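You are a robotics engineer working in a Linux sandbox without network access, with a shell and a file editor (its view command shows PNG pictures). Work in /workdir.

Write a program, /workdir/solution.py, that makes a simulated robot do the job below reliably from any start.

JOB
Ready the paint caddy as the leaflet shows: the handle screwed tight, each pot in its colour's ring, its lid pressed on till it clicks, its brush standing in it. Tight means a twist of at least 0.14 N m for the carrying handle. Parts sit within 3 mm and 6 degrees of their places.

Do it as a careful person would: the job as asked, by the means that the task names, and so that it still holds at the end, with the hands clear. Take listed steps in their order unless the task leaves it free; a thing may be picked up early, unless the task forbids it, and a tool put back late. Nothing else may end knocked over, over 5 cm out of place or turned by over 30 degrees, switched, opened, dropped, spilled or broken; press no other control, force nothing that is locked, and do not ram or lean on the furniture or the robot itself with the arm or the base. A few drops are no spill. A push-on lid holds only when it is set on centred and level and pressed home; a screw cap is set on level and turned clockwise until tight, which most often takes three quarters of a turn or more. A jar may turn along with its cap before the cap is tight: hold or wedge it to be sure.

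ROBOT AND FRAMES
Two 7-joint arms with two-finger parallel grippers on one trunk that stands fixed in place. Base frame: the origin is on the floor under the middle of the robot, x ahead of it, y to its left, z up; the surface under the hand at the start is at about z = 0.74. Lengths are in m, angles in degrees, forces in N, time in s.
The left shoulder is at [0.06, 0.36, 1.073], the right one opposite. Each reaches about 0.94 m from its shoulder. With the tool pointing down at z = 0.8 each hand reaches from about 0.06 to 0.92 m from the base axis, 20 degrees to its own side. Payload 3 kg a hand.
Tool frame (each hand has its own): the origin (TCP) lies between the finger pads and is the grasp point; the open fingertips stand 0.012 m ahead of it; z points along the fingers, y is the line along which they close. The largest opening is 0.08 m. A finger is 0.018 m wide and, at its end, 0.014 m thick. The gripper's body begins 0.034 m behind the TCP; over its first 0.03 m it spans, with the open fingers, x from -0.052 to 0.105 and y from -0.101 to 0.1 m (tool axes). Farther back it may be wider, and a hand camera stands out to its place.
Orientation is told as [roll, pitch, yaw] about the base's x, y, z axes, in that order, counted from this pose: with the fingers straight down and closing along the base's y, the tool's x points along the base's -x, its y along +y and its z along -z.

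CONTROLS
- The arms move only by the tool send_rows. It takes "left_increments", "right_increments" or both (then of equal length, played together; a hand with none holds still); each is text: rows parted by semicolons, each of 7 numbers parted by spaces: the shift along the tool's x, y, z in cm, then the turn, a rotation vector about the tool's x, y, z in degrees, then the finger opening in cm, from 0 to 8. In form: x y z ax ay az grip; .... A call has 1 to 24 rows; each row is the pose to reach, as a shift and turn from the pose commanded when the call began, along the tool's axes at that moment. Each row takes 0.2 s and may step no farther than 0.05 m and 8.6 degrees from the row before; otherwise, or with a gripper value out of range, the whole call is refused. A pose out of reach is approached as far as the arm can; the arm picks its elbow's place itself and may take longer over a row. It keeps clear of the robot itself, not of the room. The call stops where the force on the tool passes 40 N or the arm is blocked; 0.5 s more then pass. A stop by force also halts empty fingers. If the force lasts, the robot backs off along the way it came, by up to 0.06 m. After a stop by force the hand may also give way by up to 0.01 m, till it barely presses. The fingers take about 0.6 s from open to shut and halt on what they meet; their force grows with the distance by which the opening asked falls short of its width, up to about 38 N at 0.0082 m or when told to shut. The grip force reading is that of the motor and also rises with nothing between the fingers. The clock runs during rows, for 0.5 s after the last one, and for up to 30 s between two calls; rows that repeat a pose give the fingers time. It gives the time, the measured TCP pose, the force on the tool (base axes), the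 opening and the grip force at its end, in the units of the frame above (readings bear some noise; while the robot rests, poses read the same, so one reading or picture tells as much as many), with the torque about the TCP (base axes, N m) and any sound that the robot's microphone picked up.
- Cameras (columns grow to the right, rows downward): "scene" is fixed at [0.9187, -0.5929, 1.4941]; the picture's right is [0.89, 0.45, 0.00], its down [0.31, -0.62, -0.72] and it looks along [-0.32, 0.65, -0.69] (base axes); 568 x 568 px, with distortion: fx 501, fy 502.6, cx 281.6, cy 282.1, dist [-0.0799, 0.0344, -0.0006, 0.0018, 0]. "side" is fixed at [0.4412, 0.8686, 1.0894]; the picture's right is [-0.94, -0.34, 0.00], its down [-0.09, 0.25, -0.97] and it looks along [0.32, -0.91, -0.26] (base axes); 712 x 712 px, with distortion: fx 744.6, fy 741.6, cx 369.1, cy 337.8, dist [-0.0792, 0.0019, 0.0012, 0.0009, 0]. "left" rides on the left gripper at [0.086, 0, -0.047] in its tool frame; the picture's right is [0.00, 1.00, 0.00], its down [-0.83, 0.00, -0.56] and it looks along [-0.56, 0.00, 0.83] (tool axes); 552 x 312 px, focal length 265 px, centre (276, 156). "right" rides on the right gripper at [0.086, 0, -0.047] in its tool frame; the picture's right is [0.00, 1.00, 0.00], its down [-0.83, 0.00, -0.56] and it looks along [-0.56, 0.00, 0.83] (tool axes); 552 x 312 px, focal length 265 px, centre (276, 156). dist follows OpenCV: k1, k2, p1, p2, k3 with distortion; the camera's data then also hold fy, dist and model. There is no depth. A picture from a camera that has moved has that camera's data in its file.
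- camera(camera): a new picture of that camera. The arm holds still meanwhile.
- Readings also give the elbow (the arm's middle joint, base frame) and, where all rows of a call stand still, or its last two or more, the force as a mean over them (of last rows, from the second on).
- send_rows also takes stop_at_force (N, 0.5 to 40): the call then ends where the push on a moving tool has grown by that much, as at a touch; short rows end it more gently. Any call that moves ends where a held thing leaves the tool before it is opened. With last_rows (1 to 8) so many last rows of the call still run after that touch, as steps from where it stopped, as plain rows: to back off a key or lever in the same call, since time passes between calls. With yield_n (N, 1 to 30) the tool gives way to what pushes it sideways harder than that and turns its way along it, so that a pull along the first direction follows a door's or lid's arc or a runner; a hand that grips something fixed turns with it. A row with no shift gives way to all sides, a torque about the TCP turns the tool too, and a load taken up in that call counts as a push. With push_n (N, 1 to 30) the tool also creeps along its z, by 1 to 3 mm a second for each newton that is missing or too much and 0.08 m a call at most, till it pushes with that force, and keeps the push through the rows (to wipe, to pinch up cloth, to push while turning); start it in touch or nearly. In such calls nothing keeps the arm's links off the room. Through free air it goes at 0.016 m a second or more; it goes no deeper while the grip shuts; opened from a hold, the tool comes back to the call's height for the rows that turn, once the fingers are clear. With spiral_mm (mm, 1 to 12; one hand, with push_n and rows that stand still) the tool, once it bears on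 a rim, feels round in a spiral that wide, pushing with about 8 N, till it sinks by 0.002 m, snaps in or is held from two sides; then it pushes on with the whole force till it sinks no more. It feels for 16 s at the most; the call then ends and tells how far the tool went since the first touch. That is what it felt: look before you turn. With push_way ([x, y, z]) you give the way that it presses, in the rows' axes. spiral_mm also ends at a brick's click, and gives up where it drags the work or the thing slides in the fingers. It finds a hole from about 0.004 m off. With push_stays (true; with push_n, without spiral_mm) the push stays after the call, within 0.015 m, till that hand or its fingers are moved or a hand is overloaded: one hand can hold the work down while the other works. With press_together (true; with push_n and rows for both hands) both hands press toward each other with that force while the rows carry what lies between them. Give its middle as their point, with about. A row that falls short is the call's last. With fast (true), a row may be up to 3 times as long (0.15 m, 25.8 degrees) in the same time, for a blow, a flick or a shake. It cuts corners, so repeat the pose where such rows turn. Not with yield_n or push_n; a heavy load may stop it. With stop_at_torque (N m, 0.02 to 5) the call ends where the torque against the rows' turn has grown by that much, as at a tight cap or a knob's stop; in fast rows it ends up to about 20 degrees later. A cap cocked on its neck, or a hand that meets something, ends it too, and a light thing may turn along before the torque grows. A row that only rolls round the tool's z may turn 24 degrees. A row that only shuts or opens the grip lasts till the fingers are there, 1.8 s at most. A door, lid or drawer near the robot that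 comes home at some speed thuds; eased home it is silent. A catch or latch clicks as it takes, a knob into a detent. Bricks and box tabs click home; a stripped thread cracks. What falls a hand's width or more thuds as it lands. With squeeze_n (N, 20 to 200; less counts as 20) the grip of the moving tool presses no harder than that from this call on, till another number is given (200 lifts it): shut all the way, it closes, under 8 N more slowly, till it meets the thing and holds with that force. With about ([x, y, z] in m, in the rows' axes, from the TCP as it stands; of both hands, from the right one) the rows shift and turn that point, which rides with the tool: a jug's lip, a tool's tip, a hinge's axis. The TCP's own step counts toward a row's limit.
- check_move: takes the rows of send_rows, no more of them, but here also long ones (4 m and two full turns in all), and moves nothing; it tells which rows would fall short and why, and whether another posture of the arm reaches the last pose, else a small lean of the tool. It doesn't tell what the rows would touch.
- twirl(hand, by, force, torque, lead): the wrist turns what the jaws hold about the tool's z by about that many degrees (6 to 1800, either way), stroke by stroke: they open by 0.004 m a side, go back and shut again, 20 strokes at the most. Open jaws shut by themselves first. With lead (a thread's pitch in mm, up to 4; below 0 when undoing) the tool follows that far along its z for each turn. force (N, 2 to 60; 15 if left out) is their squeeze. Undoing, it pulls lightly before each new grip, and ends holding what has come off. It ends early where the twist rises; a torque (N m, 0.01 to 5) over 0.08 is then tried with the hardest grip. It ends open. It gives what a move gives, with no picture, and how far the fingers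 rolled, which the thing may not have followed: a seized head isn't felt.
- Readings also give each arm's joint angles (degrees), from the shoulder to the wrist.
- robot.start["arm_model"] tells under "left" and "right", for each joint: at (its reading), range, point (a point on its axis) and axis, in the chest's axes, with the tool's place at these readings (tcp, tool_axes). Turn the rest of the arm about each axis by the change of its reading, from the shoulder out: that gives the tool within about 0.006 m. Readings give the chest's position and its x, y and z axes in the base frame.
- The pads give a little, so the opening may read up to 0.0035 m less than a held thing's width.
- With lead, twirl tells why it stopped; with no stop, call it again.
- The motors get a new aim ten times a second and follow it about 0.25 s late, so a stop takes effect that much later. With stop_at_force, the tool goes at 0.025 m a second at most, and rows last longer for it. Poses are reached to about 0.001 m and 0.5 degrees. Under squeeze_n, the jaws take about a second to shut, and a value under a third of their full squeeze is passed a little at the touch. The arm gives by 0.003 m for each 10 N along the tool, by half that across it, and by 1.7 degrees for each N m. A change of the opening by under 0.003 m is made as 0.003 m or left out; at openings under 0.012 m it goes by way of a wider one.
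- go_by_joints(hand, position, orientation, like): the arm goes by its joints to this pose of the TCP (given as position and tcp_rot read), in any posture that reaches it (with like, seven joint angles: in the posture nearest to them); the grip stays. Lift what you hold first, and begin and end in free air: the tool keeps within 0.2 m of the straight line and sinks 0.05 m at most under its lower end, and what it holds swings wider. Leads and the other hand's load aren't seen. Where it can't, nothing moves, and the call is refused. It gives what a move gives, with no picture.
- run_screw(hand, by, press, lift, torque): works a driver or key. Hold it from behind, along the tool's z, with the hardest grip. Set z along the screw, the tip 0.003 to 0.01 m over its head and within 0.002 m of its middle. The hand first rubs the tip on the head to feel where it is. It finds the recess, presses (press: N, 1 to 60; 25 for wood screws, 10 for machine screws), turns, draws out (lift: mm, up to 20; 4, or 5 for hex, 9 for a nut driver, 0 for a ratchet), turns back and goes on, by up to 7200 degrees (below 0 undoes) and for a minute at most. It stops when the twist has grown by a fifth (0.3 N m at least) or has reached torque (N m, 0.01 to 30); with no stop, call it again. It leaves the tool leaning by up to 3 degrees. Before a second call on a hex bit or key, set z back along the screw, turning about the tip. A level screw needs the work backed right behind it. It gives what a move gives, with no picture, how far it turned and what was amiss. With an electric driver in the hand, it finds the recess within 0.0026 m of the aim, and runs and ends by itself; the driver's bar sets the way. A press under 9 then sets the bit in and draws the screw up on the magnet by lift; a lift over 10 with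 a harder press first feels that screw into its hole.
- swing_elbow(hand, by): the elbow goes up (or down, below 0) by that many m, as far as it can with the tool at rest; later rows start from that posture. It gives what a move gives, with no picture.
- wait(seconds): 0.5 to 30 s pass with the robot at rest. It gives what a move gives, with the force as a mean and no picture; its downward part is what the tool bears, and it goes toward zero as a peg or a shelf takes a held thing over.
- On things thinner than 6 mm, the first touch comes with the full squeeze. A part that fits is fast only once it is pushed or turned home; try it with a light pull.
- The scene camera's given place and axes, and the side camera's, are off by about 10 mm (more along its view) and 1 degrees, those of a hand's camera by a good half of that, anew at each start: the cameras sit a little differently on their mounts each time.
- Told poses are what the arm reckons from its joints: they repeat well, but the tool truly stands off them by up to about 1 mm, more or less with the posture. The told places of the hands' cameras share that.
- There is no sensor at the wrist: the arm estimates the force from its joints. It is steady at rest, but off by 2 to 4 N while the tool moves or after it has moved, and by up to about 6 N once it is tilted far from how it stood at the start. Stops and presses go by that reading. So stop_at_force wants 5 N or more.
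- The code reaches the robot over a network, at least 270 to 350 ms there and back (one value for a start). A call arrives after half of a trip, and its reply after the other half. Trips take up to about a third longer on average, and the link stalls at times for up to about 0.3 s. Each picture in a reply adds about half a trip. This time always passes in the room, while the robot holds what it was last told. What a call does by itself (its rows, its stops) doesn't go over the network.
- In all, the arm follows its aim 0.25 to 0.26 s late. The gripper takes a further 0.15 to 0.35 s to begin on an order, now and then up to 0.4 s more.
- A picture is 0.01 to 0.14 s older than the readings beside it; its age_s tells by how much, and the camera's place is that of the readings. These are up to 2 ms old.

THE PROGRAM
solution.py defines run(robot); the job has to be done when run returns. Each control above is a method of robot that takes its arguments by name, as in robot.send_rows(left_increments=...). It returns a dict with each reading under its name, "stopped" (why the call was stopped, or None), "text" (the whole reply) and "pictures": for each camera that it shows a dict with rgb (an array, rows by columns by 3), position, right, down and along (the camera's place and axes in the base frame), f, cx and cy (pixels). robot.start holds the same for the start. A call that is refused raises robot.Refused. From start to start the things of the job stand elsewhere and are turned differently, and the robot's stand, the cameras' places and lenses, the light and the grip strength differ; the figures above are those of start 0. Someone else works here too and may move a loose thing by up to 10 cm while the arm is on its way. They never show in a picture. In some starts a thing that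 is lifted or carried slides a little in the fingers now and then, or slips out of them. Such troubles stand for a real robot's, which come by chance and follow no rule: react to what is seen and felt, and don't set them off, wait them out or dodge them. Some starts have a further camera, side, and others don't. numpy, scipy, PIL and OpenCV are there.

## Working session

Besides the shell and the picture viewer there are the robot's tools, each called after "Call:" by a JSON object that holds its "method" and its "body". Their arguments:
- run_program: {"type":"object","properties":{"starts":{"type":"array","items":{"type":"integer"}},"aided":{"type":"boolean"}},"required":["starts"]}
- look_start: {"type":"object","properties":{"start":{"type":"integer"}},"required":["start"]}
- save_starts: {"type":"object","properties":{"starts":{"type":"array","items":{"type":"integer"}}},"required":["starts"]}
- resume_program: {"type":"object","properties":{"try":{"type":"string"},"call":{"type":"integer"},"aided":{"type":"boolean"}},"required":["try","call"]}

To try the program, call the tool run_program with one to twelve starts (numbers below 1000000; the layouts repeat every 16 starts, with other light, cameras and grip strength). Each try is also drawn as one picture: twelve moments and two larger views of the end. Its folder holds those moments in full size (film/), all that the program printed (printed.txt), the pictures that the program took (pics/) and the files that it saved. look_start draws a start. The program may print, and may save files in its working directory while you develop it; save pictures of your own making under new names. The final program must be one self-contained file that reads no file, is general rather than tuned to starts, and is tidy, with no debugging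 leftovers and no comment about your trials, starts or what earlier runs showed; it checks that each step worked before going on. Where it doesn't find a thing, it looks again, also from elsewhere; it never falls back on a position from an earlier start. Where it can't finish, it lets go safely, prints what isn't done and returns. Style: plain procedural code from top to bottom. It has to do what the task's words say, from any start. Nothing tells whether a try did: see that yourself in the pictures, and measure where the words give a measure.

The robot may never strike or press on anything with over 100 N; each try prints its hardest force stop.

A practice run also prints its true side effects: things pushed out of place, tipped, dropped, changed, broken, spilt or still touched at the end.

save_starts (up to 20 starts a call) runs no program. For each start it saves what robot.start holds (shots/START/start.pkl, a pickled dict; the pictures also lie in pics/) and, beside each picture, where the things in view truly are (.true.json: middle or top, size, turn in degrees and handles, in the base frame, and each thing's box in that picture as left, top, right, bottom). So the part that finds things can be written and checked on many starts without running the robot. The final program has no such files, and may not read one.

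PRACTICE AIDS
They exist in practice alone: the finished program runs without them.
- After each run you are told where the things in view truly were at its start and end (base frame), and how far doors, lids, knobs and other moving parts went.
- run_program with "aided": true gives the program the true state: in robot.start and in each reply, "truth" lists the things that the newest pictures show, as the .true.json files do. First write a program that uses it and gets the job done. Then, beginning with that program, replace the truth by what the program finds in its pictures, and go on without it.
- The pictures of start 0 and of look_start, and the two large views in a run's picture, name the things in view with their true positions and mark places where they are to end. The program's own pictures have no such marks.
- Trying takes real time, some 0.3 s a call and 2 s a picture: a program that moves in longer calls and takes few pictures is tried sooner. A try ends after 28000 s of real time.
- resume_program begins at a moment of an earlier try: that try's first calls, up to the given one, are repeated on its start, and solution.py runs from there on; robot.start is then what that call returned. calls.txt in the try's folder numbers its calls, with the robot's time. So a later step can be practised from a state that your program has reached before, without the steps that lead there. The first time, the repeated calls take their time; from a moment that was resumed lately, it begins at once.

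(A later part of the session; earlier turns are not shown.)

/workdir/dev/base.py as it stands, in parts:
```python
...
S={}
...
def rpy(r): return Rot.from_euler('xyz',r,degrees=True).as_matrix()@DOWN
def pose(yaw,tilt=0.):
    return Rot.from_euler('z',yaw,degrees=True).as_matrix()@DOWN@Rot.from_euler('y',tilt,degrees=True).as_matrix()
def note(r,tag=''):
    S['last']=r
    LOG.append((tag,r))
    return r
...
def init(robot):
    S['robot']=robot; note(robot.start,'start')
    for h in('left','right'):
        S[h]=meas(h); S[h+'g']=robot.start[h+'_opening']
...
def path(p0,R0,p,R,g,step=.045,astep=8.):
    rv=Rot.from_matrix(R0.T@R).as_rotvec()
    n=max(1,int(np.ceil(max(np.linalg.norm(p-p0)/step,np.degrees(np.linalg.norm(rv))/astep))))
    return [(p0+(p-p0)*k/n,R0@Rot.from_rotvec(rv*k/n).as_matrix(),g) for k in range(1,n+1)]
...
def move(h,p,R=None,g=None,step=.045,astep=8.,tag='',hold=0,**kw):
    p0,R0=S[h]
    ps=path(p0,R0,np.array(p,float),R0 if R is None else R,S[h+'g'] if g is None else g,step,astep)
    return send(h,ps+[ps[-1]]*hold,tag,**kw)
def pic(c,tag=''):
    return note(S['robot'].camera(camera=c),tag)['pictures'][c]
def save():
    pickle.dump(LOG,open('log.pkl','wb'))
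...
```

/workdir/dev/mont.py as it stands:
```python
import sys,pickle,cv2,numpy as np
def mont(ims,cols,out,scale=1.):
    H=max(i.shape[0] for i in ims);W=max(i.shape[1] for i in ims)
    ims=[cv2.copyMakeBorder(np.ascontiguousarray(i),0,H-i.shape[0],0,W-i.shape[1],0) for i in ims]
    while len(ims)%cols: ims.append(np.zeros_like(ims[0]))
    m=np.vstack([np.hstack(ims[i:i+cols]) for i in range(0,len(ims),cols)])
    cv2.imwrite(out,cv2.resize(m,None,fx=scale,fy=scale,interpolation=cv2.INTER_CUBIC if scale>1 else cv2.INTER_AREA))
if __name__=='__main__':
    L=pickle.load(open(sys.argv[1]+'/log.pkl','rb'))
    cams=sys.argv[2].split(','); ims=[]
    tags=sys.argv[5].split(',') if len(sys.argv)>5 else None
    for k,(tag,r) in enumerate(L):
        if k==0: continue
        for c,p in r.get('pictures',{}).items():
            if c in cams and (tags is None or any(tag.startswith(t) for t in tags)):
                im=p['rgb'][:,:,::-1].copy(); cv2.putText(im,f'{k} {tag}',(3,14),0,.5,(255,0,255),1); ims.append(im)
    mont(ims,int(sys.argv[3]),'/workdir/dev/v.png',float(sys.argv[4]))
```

Call:
{"method": "resume_program", "body": {"try": "runs/003_start1", "call": 29, "aided": true}}

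```text
start 1: the program ran to its end; ended at 266 s after 119 calls; force stops 0; side effects: none; picture: runs/006_start1/film.png
truly, at the start (base frame, m): paint caddy block middle [0.675, 0.139, 0.762], turned 152.0 degrees; red paint pot middle [0.689, 0.489, 0.771], turned 40.0 degrees; stubby red brush middle [0.787, -0.177, 0.811], turned -87.0 degrees; yellow paint pot middle [0.615, 0.394, 0.771], turned -97.0 degrees; stubby yellow brush middle [0.637, -0.185, 0.811], turned -87.0 degrees; blue paint pot middle [0.781, 0.468, 0.771], turned -97.0 degrees; stubby blue brush middle [0.712, -0.181, 0.811], turned -87.0 degrees; carrying handle middle [0.763, 0.369, 0.819], turned 83.0 degrees; red funnel lid middle [0.703, -0.12, 0.755], turned -124.0 degrees; yellow funnel lid middle [0.621, -0.088, 0.755], turned 93.0 degrees; blue funnel lid middle [0.793, -0.077, 0.755], turned 93.0 degrees; lid and brush tray middle [0.709, -0.123, 0.764], turned -87.0 degrees; paint pot tray middle [0.69, 0.429, 0.749], turned -97.0 degrees; paint caddy leaflet middle [0.965, 0.13, 0.873], turned -91.0 degrees
truly, at the end (base frame, m): paint caddy block middle [0.675, 0.139, 0.762], turned 151.0 degrees; red paint pot middle [0.689, 0.489, 0.771], turned 40.0 degrees; stubby red brush middle [0.787, -0.177, 0.811], turned -87.0 degrees; yellow paint pot middle [0.615, 0.394, 0.771], turned -97.0 degrees; stubby yellow brush middle [0.637, -0.185, 0.811], turned -87.0 degrees; blue paint pot middle [0.781, 0.468, 0.771], turned -97.0 degrees; stubby blue brush middle [0.712, -0.181, 0.811], turned -87.0 degrees; carrying handle middle [0.683, 0.153, 0.846], turned 141.0 degrees; red funnel lid middle [0.703, -0.12, 0.755], turned -124.0 degrees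; yellow funnel lid middle [0.621, -0.088, 0.755], turned 93.0 degrees; blue funnel lid middle [0.793, -0.077, 0.755], turned 93.0 degrees; lid and brush tray middle [0.709, -0.123, 0.764], turned -87.0 degrees; paint caddy leaflet middle [0.965, 0.13, 0.873], turned -91.0 degrees; paint pot tray middle [0.69, 0.429, 0.749], turned -97.0 degrees
 cmd -74.00 handle 141.0 block 151.0 rel -10.0
 left t 236.2 err mm [ 0.  -0.2  4.9] deg [-0.02 -0.32  0.9 ] F [0.4, 0.4, 7.0] T [-0.08, -0.24, 0.51] open 0.0331 28.2 stop None J [3.8, 30.8, 16.3, 102.6, -11.2, 47.9, -49.8]
k28 T 0.380 F [0.62, 0.41, 6.83] lag 0.58 cmd -76.00 handle 141.0 block 151.0 rel -10.0
 left t 239.5 err mm [-0.1  0.   4.7] deg [-0.23 -0.36  0.8 ] F [0.6, -0.6, 6.5] T [-0.25, -0.02, 0.41] open 0.0329 27.8 stop None J [3.3, 30.9, 16.7, 102.6, -11.3, 47.8, -51.8]
k29 T 0.300 F [0.62, -0.54, 6.59] lag 0.52 cmd -78.00 handle 141.0 block 151.0 rel -10.0
 left t 242.8 err mm [ 0.  -0.2  4.6] deg [-0.06 -0.21  0.8 ] F [0.0, 1.5, 5.7] T [-0.16, 0.24, 0.18] open 0.0327 28.4 stop None J [3.1, 31.0, 17.0, 102.4, -11.7, 48.1, -53.6]
k30 T 0.080 F [0.02, 1.69, 5.5] lag 0.53 cmd -80.00 handle 141.0 block 151.0 rel -10.0
 left t 246.2 err mm [ 0.  -0.3  4.5] deg [ 0.03 -0.2   0.6 ] F [1.2, 0.1, 4.8] T [-0.01, 0.17, 0.18] open 0.0325 27.5 stop None J [2.8, 31.1, 17.4, 102.5, -12.0, 48.1, -55.6]
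k31 T 0.080 F [1.3, 0.14, 4.69] lag 0.30 cmd -82.00 handle 141.0 block 151.0 rel -10.0
 left t 249.6 err mm [-0.2 -0.4  4.2] deg [-0.09 -0.11  0.4 ] F [1.4, 0.8, 5.2] T [-0.22, 0.29, 0.36] open 0.0323 28.2 stop None J [2.4, 31.2, 17.8, 102.4, -12.2, 48.1, -57.7]
k32 T 0.290 F [1.6, 0.84, 4.83] lag 0.23 cmd -84.00 handle 141.0 block 151.0 rel -10.0
 left t 252.9 err mm [-0.2 -0.3  4.1] deg [-0.08 -0.21  1.  ] F [2.3, 0.6, 4.6] T [-0.21, 0.07, 0.52] open 0.0325 27.6 stop None J [2.2, 31.2, 18.0, 102.5, -12.4, 48.0, -58.9]
k33 T 0.440 F [2.08, 0.8, 4.81] lag 0.85 cmd -86.00 handle 141.0 block 151.0 rel -10.0
 left t 256.3 err mm [-0.1 -0.2  4. ] deg [ 0.01 -0.3   1.6 ] F [1.9, 0.8, 5.0] T [-0.25, 0.18, 0.7] open 0.0325 28.1 stop None J [2.0, 31.2, 18.2, 102.5, -12.7, 48.0, -60.2]
k34 T 0.590 F [2.01, 0.92, 4.95] lag 1.33 cmd -88.00 handle 141.0 block 151.0 rel -10.0
 left t 259.7 err mm [-0.1 -0.2  3.9] deg [-0.1 -0.2  1.3] F [1.2, 0.0, 4.4] T [-0.33, -0.03, 0.56] open 0.0327 27.6 stop None J [1.6, 31.3, 18.7, 102.4, -12.8, 48.1, -62.4]
k35 T 0.460 F [1.16, 0.16, 4.39] lag 1.00 cmd -90.00 handle 141.0 block 151.0 rel -10.0
 left t 263.6 err mm [-0.1 -0.1  3.7] deg [-0.1 -0.2  1. ] F [1.6, 1.1, -2.6] T [-0.33, -0.09, -0.11] open 0.08 0.0 stop None J [1.6, 31.3, 18.7, 102.5, -12.9, 48.1, -62.6]
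 left t 264.9 err mm [-0.8  0.4 -0.2] deg [-0.1 -0.2  0. ] F [0.7, 0.1, -2.4] T [-0.04, -0.1, 0.16] open 0.08 0.0 stop None J [0.5, 26.4, 20.2, 101.2, -10.9, 54.1, -64.9]
```

```bash
cd /workdir; d=$(ls -d runs/* | tail -1); grep -v '^ left t' $d/printed.txt | cut -c1-300
```

```text
gripped T 0.050 F [1.98, -0.34, -2.85] lag -0.01 cmd 60.00 handle -102.0 block 151.0 rel -253.0
80 T 0.030 F [0.27, 0.5, -1.44] lag 0.25 cmd -20.00 handle 178.0 block 151.0 rel 27.0
pressed T 0.040 F [-2.57, 1.25, 12.54] lag 0.27 cmd -20.00 handle 178.0 block 151.0 rel 27.0
k1 T 0.030 F [-3.33, 1.29, 12.47] lag 0.32 cmd -22.00 handle 175.0 block 151.0 rel 24.0
k2 T 0.110 F [-3.45, 1.43, 12.1] lag 0.31 cmd -24.00 handle 173.0 block 151.0 rel 22.0
k3 T 0.130 F [-3.87, 1.25, 12.32] lag -0.03 cmd -26.00 handle 170.0 block 151.0 rel 19.0
k4 T 0.170 F [-2.95, 0.6, 9.99] lag 0.28 cmd -28.00 handle 169.0 block 151.0 rel 18.0
k5 T 0.220 F [-2.65, 1.09, 10.19] lag -0.02 cmd -30.00 handle 166.0 block 151.0 rel 15.0
k6 T 0.110 F [-2.66, 0.99, 10.17] lag 0.18 cmd -32.00 handle 164.0 block 151.0 rel 13.0
k7 T 0.240 F [-3.16, 0.91, 10.54] lag 0.11 cmd -34.00 handle 162.0 block 151.0 rel 11.0
k8 T 0.200 F [-2.79, 1.03, 10.67] lag 0.08 cmd -36.00 handle 160.0 block 151.0 rel 9.0
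k9 T -0.020 F [-2.4, 1.03, 10.64] lag 0.07 cmd -38.00 handle 158.0 block 151.0 rel 7.0
k10 T 0.030 F [-1.92, 1.02, 10.91] lag 0.10 cmd -40.00 handle 156.0 block 151.0 rel 5.0
k11 T 0.210 F [-1.9, 1.04, 10.67] lag 0.54 cmd -42.00 handle 155.0 block 151.0 rel 4.0
k12 T 0.240 F [-1.35, 0.78, 10.65] lag 0.37 cmd -44.00 handle 153.0 block 151.0 rel 2.0
k13 T 0.280 F [-2.42, 1.03, 11.03] lag 0.52 cmd -46.00 handle 151.0 block 151.0 rel 0.0
k14 T 0.280 F [-1.58, 1.02, 10.77] lag 0.54 cmd -48.00 handle 149.0 block 151.0 rel -2.0
k15 T 0.410 F [-1.63, 1.66, 10.38] lag 0.50 cmd -50.00 handle 147.0 block 151.0 rel -4.0
k16 T 0.270 F [-1.68, 2.97, 10.1] lag 0.49 cmd -52.00 handle 145.0 block 151.0 rel -6.0
k17 T 0.400 F [-0.97, 2.45, 10.29] lag 0.43 cmd -54.00 handle 143.0 block 151.0 rel -8.0
k18 T 0.240 F [-1.42, 2.02, 10.2] lag 0.43 cmd -56.00 handle 141.0 block 151.0 rel -10.0
k19 T 0.690 F [-1.19, 0.61, 10.39] lag 0.88 cmd -58.00 handle 141.0 block 151.0 rel -10.0
k20 T 0.600 F [-0.25, 1.07, 8.64] lag 0.96 cmd -60.00 handle 141.0 block 151.0 rel -10.0
k21 T 0.490 F [-0.22, 1.75, 9.11] lag 0.82 cmd -62.00 handle 141.0 block 151.0 rel -10.0
k22 T 0.550 F [0.49, 2.12, 9.35] lag 0.78 cmd -64.00 handle 141.0 block 151.0 rel -10.0
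k23 T 0.290 F [-0.13, 1.65, 9.0] lag 0.85 cmd -66.00 handle 141.0 block 151.0 rel -10.0
k24 T 0.550 F [-0.35, -0.23, 7.44] lag 0.84 cmd -68.00 handle 141.0 block 151.0 rel -10.0
k25 T 0.170 F [0.2, -0.66, 7.45] lag 0.74 cmd -70.00 handle 141.0 block 151.0 rel -10.0
k26 T 0.510 F [0.8, -0.58, 7.74] lag 0.72 cmd -72.00 handle 141.0 block 151.0 rel -10.0
k27 T 0.260 F [0.66, 0.55, 6.88] lag 0.28 cmd -74.00 handle 141.0 block 151.0 rel -10.0
k28 T 0.380 F [0.62, 0.41, 6.83] lag 0.58 cmd -76.00 handle 141.0 block 151.0 rel -10.0
k29 T 0.300 F [0.62, -0.54, 6.59] lag 0.52 cmd -78.00 handle 141.0 block 151.0 rel -10.0
k30 T 0.080 F [0.02, 1.69, 5.5] lag 0.53 cmd -80.00 handle 141.0 block 151.0 rel -10.0
k31 T 0.080 F [1.3, 0.14, 4.69] lag 0.30 cmd -82.00 handle 141.0 block 151.0 rel -10.0
k32 T 0.290 F [1.6, 0.84, 4.83] lag 0.23 cmd -84.00 handle 141.0 block 151.0 rel -10.0
k33 T 0.440 F [2.08, 0.8, 4.81] lag 0.85 cmd -86.00 handle 141.0 block 151.0 rel -10.0
k34 T 0.590 F [2.01, 0.92, 4.95] lag 1.33 cmd -88.00 handle 141.0 block 151.0 rel -10.0
k35 T 0.460 F [1.16, 0.16, 4.39] lag 1.00 cmd -90.00 handle 141.0 block 151.0 rel -10.0
```

```bash
cd /workdir; cat > dev/e4.py <<'E'
def run(robot):
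    init(robot)
    try:
        c=robot.start['pictures']['side']; p=c['position']+c['along']*.5; p[2]=1.0
        print(p)
        az=np.degrees(np.arctan2(c['along'][1],c['along'][0]))
        p[2]=.97
        for y in(az+90,az+135,az+90,az+45,az,az-45,az-90):
            move('left',p,pose(y),g=.06); pic('side','y%d'%(y-az))
        print(robot.check_move(left_increments='0 0 5 0 0 0 8; 40 0 0 0 0 0 8; -80 0 0 0 0 100 8'))
    finally: save()
E
cat dev/base.py dev/e4.py > solution.py
```

```text
(no output)
```

Call:
{"method": "run_program", "body": {"starts": [10], "aided": true}}

```text
start 10: the program ran to its end; ended at 21 s after 15 calls; force stops 0; side effects: none; picture: runs/007_start10/film.png
truly, at the start (base frame, m): paint caddy block middle [0.644, 0.154, 0.762], turned 98.0 degrees; red paint pot middle [0.697, 0.521, 0.771], turned -95.0 degrees; stubby red brush middle [0.79, -0.138, 0.811], turned -90.0 degrees; yellow paint pot middle [0.622, 0.434, 0.771], turned -95.0 degrees; stubby yellow brush middle [0.64, -0.138, 0.811], turned -90.0 degrees; blue paint pot middle [0.784, 0.516, 0.771], turned -95.0 degrees; stubby blue brush middle [0.715, -0.138, 0.811], turned -90.0 degrees; carrying handle middle [0.771, 0.417, 0.819], turned 85.0 degrees; red funnel lid middle [0.724, -0.058, 0.755], turned -15.0 degrees; yellow funnel lid middle [0.629, -0.04, 0.755], turned 90.0 degrees; blue funnel lid middle [0.801, -0.038, 0.755], turned 90.0 degrees; lid and brush tray middle [0.715, -0.08, 0.764], turned -90.0 degrees; paint pot tray middle [0.695, 0.473, 0.749], turned -95.0 degrees; paint caddy leaflet middle [0.966, 0.221, 0.873], turned -90.0 degrees
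truly, at the end (base frame, m): paint caddy block middle [0.644, 0.154, 0.762], turned 98.0 degrees; red paint pot middle [0.697, 0.521, 0.771], turned -95.0 degrees; stubby red brush middle [0.79, -0.138, 0.811], turned -90.0 degrees; yellow paint pot middle [0.622, 0.434, 0.771], turned -95.0 degrees; stubby yellow brush middle [0.64, -0.138, 0.811], turned -90.0 degrees; blue paint pot middle [0.784, 0.516, 0.771], turned -95.0 degrees; stubby blue brush middle [0.715, -0.138, 0.811], turned -90.0 degrees; carrying handle middle [0.771, 0.417, 0.819], turned 85.0 degrees; red funnel lid middle [0.724, -0.058, 0.755], turned -15.0 degrees; yellow funnel lid middle [0.629, -0.04, 0.755], turned 90.0 degrees; blue funnel lid middle [0.801, -0.038, 0.755], turned 90.0 degrees; paint pot tray middle [0.695, 0.473, 0.749], turned -95.0 degrees; lid and brush tray middle [0.715, -0.08, 0.764], turned -90.0 degrees
 2.2, -8.7, 132.0, 0.4, 45.8, -133.1]
 left t 19.8 err mm [ 0.4 -0.   0.1] deg [ 0.03 -0.09 -0.  ] F [0.5, 0.8, -0.1] T [-0.07, 0.07, 0.11] open 0.0601 0.1 stop None J [-9.8, 2.2, -7.7, 132.0, 0.4, 45.7, -177.7]
{'stopped': None, 'text': 'left hand would fall short: row 2, 3 (row 2: the arm is stretched; short by 0.114 m and 0.0 degrees; another posture of the arm reaches the last pose)', 'left hand would fall short': 'row 2, 3 (row 2: the arm is stretched; short by 0.114 m and 0.0 degrees; another posture of the arm reaches the last pose)', 'truth': [{'name': 'paint caddy block', 'centre': [0.644, 0.154, 0.762], 'size': [0.19, 0.175, 0.044], 'yaw': 98.0, 'tilt': 0, 'foot_top_z': [0.74, 0.784]}, {'name': 'red paint pot', 'centre': [0.697, 0.521, 0.771], 'size': [0.048, 0.048, 0.055], 'yaw': -95.0, 'tilt': 0, 'foot_top_z': [0.744, 0.799]}, {'name': 'stubby red brush',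 'centre': [0.79, -0.138, 0.811], 'size': [0.013, 0.013, 0.135], 'yaw': -90.0, 'tilt': 0, 'foot_top_z': [0.744, 0.879]}, {'name': 'yellow paint pot', 'centre': [0.622, 0.434, 0.771], 'size': [0.048, 0.048, 0.055], 'yaw': -95.0, 'tilt': 0, 'foot_top_z': [0.744, 0.799]}, {'name': 'stubby yellow brush', 'centre': [0.64, -0.138, 0.811], 'size': [0.013, 0.013, 0.135], 'yaw': -90.0, 'tilt': 0, 'foot_top_z': [0.744, 0.879]}, {'name': 'blue paint pot', 'centre': [0.784, 0.516, 0.771], 'size': [0.048, 0.048, 0.055], 'yaw': -95.0, 'tilt': 0, 'foot_top_z': [0.744, 0.799]}, {'name': 'stubby blue brush', 'centre': [0.715, -0.138, 0.811], 'size': [0.013, 0.013, 0.135], 'yaw': -90.0, 'tilt': 0, 'foot_top_z': [0.744, 0.879]}, {'name': 'carrying handle', 'centre': [0.771, 0.417, 0.819], 'size': [0.034, 0.034, 0.151], 'yaw': 85.0, 'tilt': 0, 'foot_top_z': [0.744, 0.895]}, {'name': 'red funnel lid', 'centre': [0.724, -0.058, 0.755], 'size': [0.056, 0.056, 0.022], 'yaw': -15.0, 'tilt': 0, 'foot_top_z': [0.744, 0.766]}, {'name': 'yellow funnel lid', 'centre': [0.629, -0.04, 0.755], 'size': [0.056, 0.056, 0.022], 'yaw': 90.0, 'tilt': 0, 'foot_top_z': [0.744, 0.766]}, {'name': 'blue funnel lid', 'centre': [0.801, -0.038, 0.755], 'size': [0.056, 0.056, 0.022], 'yaw': 90.0, 'tilt': 0, 'foot_top_z': [0.744, 0.766]}, {'name': 'paint pot tray', 'centre': [0.695, 0.473, 0.749], 'size': [0.21, 0.27, 0.018], 'yaw': -95.0, 'tilt': 0, 'foot_top_z': [0.74, 0.758]}, {'name': 'lid and brush tray', 'centre': [0.715, -0.08, 0.764], 'size': [0.21, 0.27, 0.049], 'yaw': -90.0, 'tilt': 0, 'foot_top_z': [0.74, 0.789]}], 'pictures': {}}
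```

```bash
cd /workdir; d=$(ls -d runs/* | tail -1); tail -1 $d/printed.txt | cut -c1-1500; cat > dev/handv.py <<'E'
import sys,pickle,numpy as np,cv2
sys.path.insert(0,'dev')
from base import rpy
from mont import mont
L=pickle.load(open(sys.argv[1]+'/log.pkl','rb'))
ims=[]
for t,r in L[1:]:
    if not r['pictures'] or t in('y45','y-45'): continue
    c=r['pictures']['side']; im=cv2.resize(c['rgb'][:,:,::-1],None,fx=2,fy=2,interpolation=cv2.INTER_CUBIC)
    p=np.array(r['left_position']); R=rpy(r['left_tcp_rot'])
    def pr(X):
        q=(p+np.array(X,float)@R.T-c['position'])@np.array([c['right'],c['down'],c['along']]).T
        K=np.array([[c['f'],0,c['cx']],[0,c['fy'],c['cy']],[0,0,1]])
        return (cv2.projectPoints(q.reshape(-1,3),np.zeros(3),np.zeros(3),K,c['dist'])[0][:,0]*2).astype(int)
    ax=1 if t=='y0' else 0
    for a in np.arange(-.12,.121,.02):
        for z in np.arange(.02,-.2,-.02):
            X=[0,0,z]; X[ax]=a; u=pr([X])[0]
            cv2.circle(im,tuple(map(int,u)),3 if abs(a)<1e-6 or abs(z)<1e-6 else 2,(0,0,255) if abs(a)<1e-6 or abs(z)<1e-6 else (0,200,0),-1)
    u=pr([[0,0,0]])[0]
    ims.append(im[max(0,u[1]-600):u[1]+100,max(0,u[0]-440):u[0]+440])
mont([ims[0],ims[1],ims[3],ims[4]],2,'dev/v.png')
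E
python3 dev/handv.py $d
```

```text
{'stopped': None, 'text': 'left hand would fall short: row 2, 3 (row 2: the arm is stretched; short by 0.114 m and 0.0 degrees; another posture of the arm reaches the last pose)', 'left hand would fall short': 'row 2, 3 (row 2: the arm is stretched; short by 0.114 m and 0.0 degrees; another posture of the arm reaches the last pose)', 'truth': [{'name': 'paint caddy block', 'centre': [0.644, 0.154, 0.762], 'size': [0.19, 0.175, 0.044], 'yaw': 98.0, 'tilt': 0, 'foot_top_z': [0.74, 0.784]}, {'name': 'red paint pot', 'centre': [0.697, 0.521, 0.771], 'size': [0.048, 0.048, 0.055], 'yaw': -95.0, 'tilt': 0, 'foot_top_z': [0.744, 0.799]}, {'name': 'stubby red brush', 'centre': [0.79, -0.138, 0.811], 'size': [0.013, 0.013, 0.135], 'yaw': -90.0, 'tilt': 0, 'foot_top_z': [0.744, 0.879]}, {'name': 'yellow paint pot', 'centre': [0.622, 0.434, 0.771], 'size': [0.048, 0.048, 0.055], 'yaw': -95.0, 'tilt': 0, 'foot_top_z': [0.744, 0.799]}, {'name': 'stubby yellow brush', 'centre': [0.64, -0.138, 0.811], 'size': [0.013, 0.013, 0.135], 'yaw': -90.0, 'tilt': 0, 'foot_top_z': [0.744, 0.879]}, {'name': 'blue paint pot', 'centre': [0.784, 0.516, 0.771], 'size': [0.048, 0.048, 0.055], 'yaw': -95.0, 'tilt': 0, 'foot_top_z': [0.744, 0.799]}, {'name': 'stubby blue brush', 'centre': [0.715, -0.138, 0.811], 'size': [0.013, 0.013, 0.135], 'yaw': -90.0, 'tilt': 0, 'foot_top_z': [0.744, 0.879]}, {'name': 'carrying handle', 'centre': [0.771, 0.417, 0.819], 'size': [0.034, 0.034, 0.151], 'yaw': 85.0, 'tilt': Traceback (most recent call last):
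  File "/workdir/dev/handv.py", line 10, in <module>
    p=np.array(r['left_position']); R=rpy(r['left_tcp_rot'])
               ~^^^^^^^^^^^^^^^^^
KeyError: 'left_position'
```

View /workdir/dev/v.png

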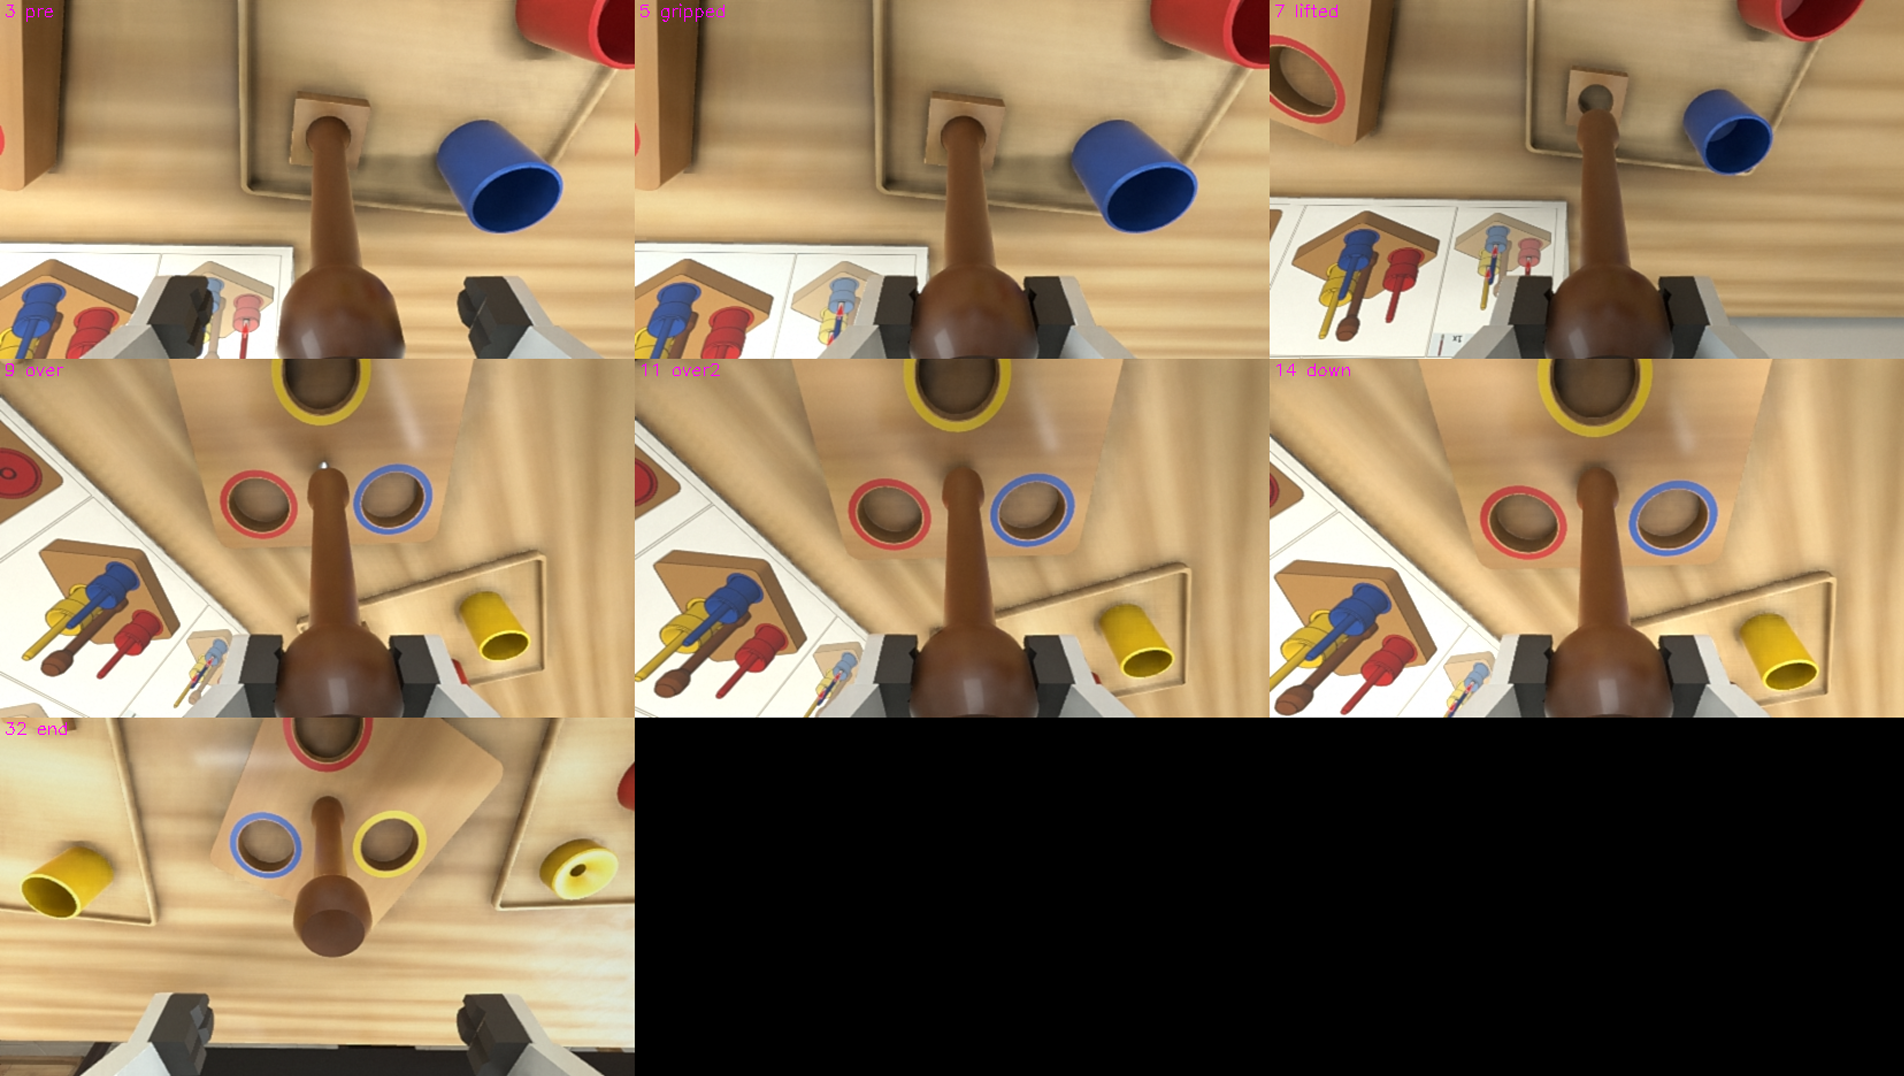

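```bash
cd /workdir; python3 - <<'E'
s=open('dev/handv.py').read()
s=s.replace("for t,r in L[1:]:\n","for t,r in L[1:]:\n    if 'left_position' in r: last=r\n").replace("p=np.array(r['left_position']); R=rpy(r['left_tcp_rot'])","p=np.array(last['left_position']); R=rpy(last['left_tcp_rot'])")
open('dev/handv.py','w').write(s)
s=open('dev/base.py').read()
s=s.replace("    S['last']=r\n","    S['last']={**S.get('last',{}),**r}\n")
open('dev/base.py','w').write(s)
E
python3 dev/handv.py runs/007_start10
```

```text
(no output)
```

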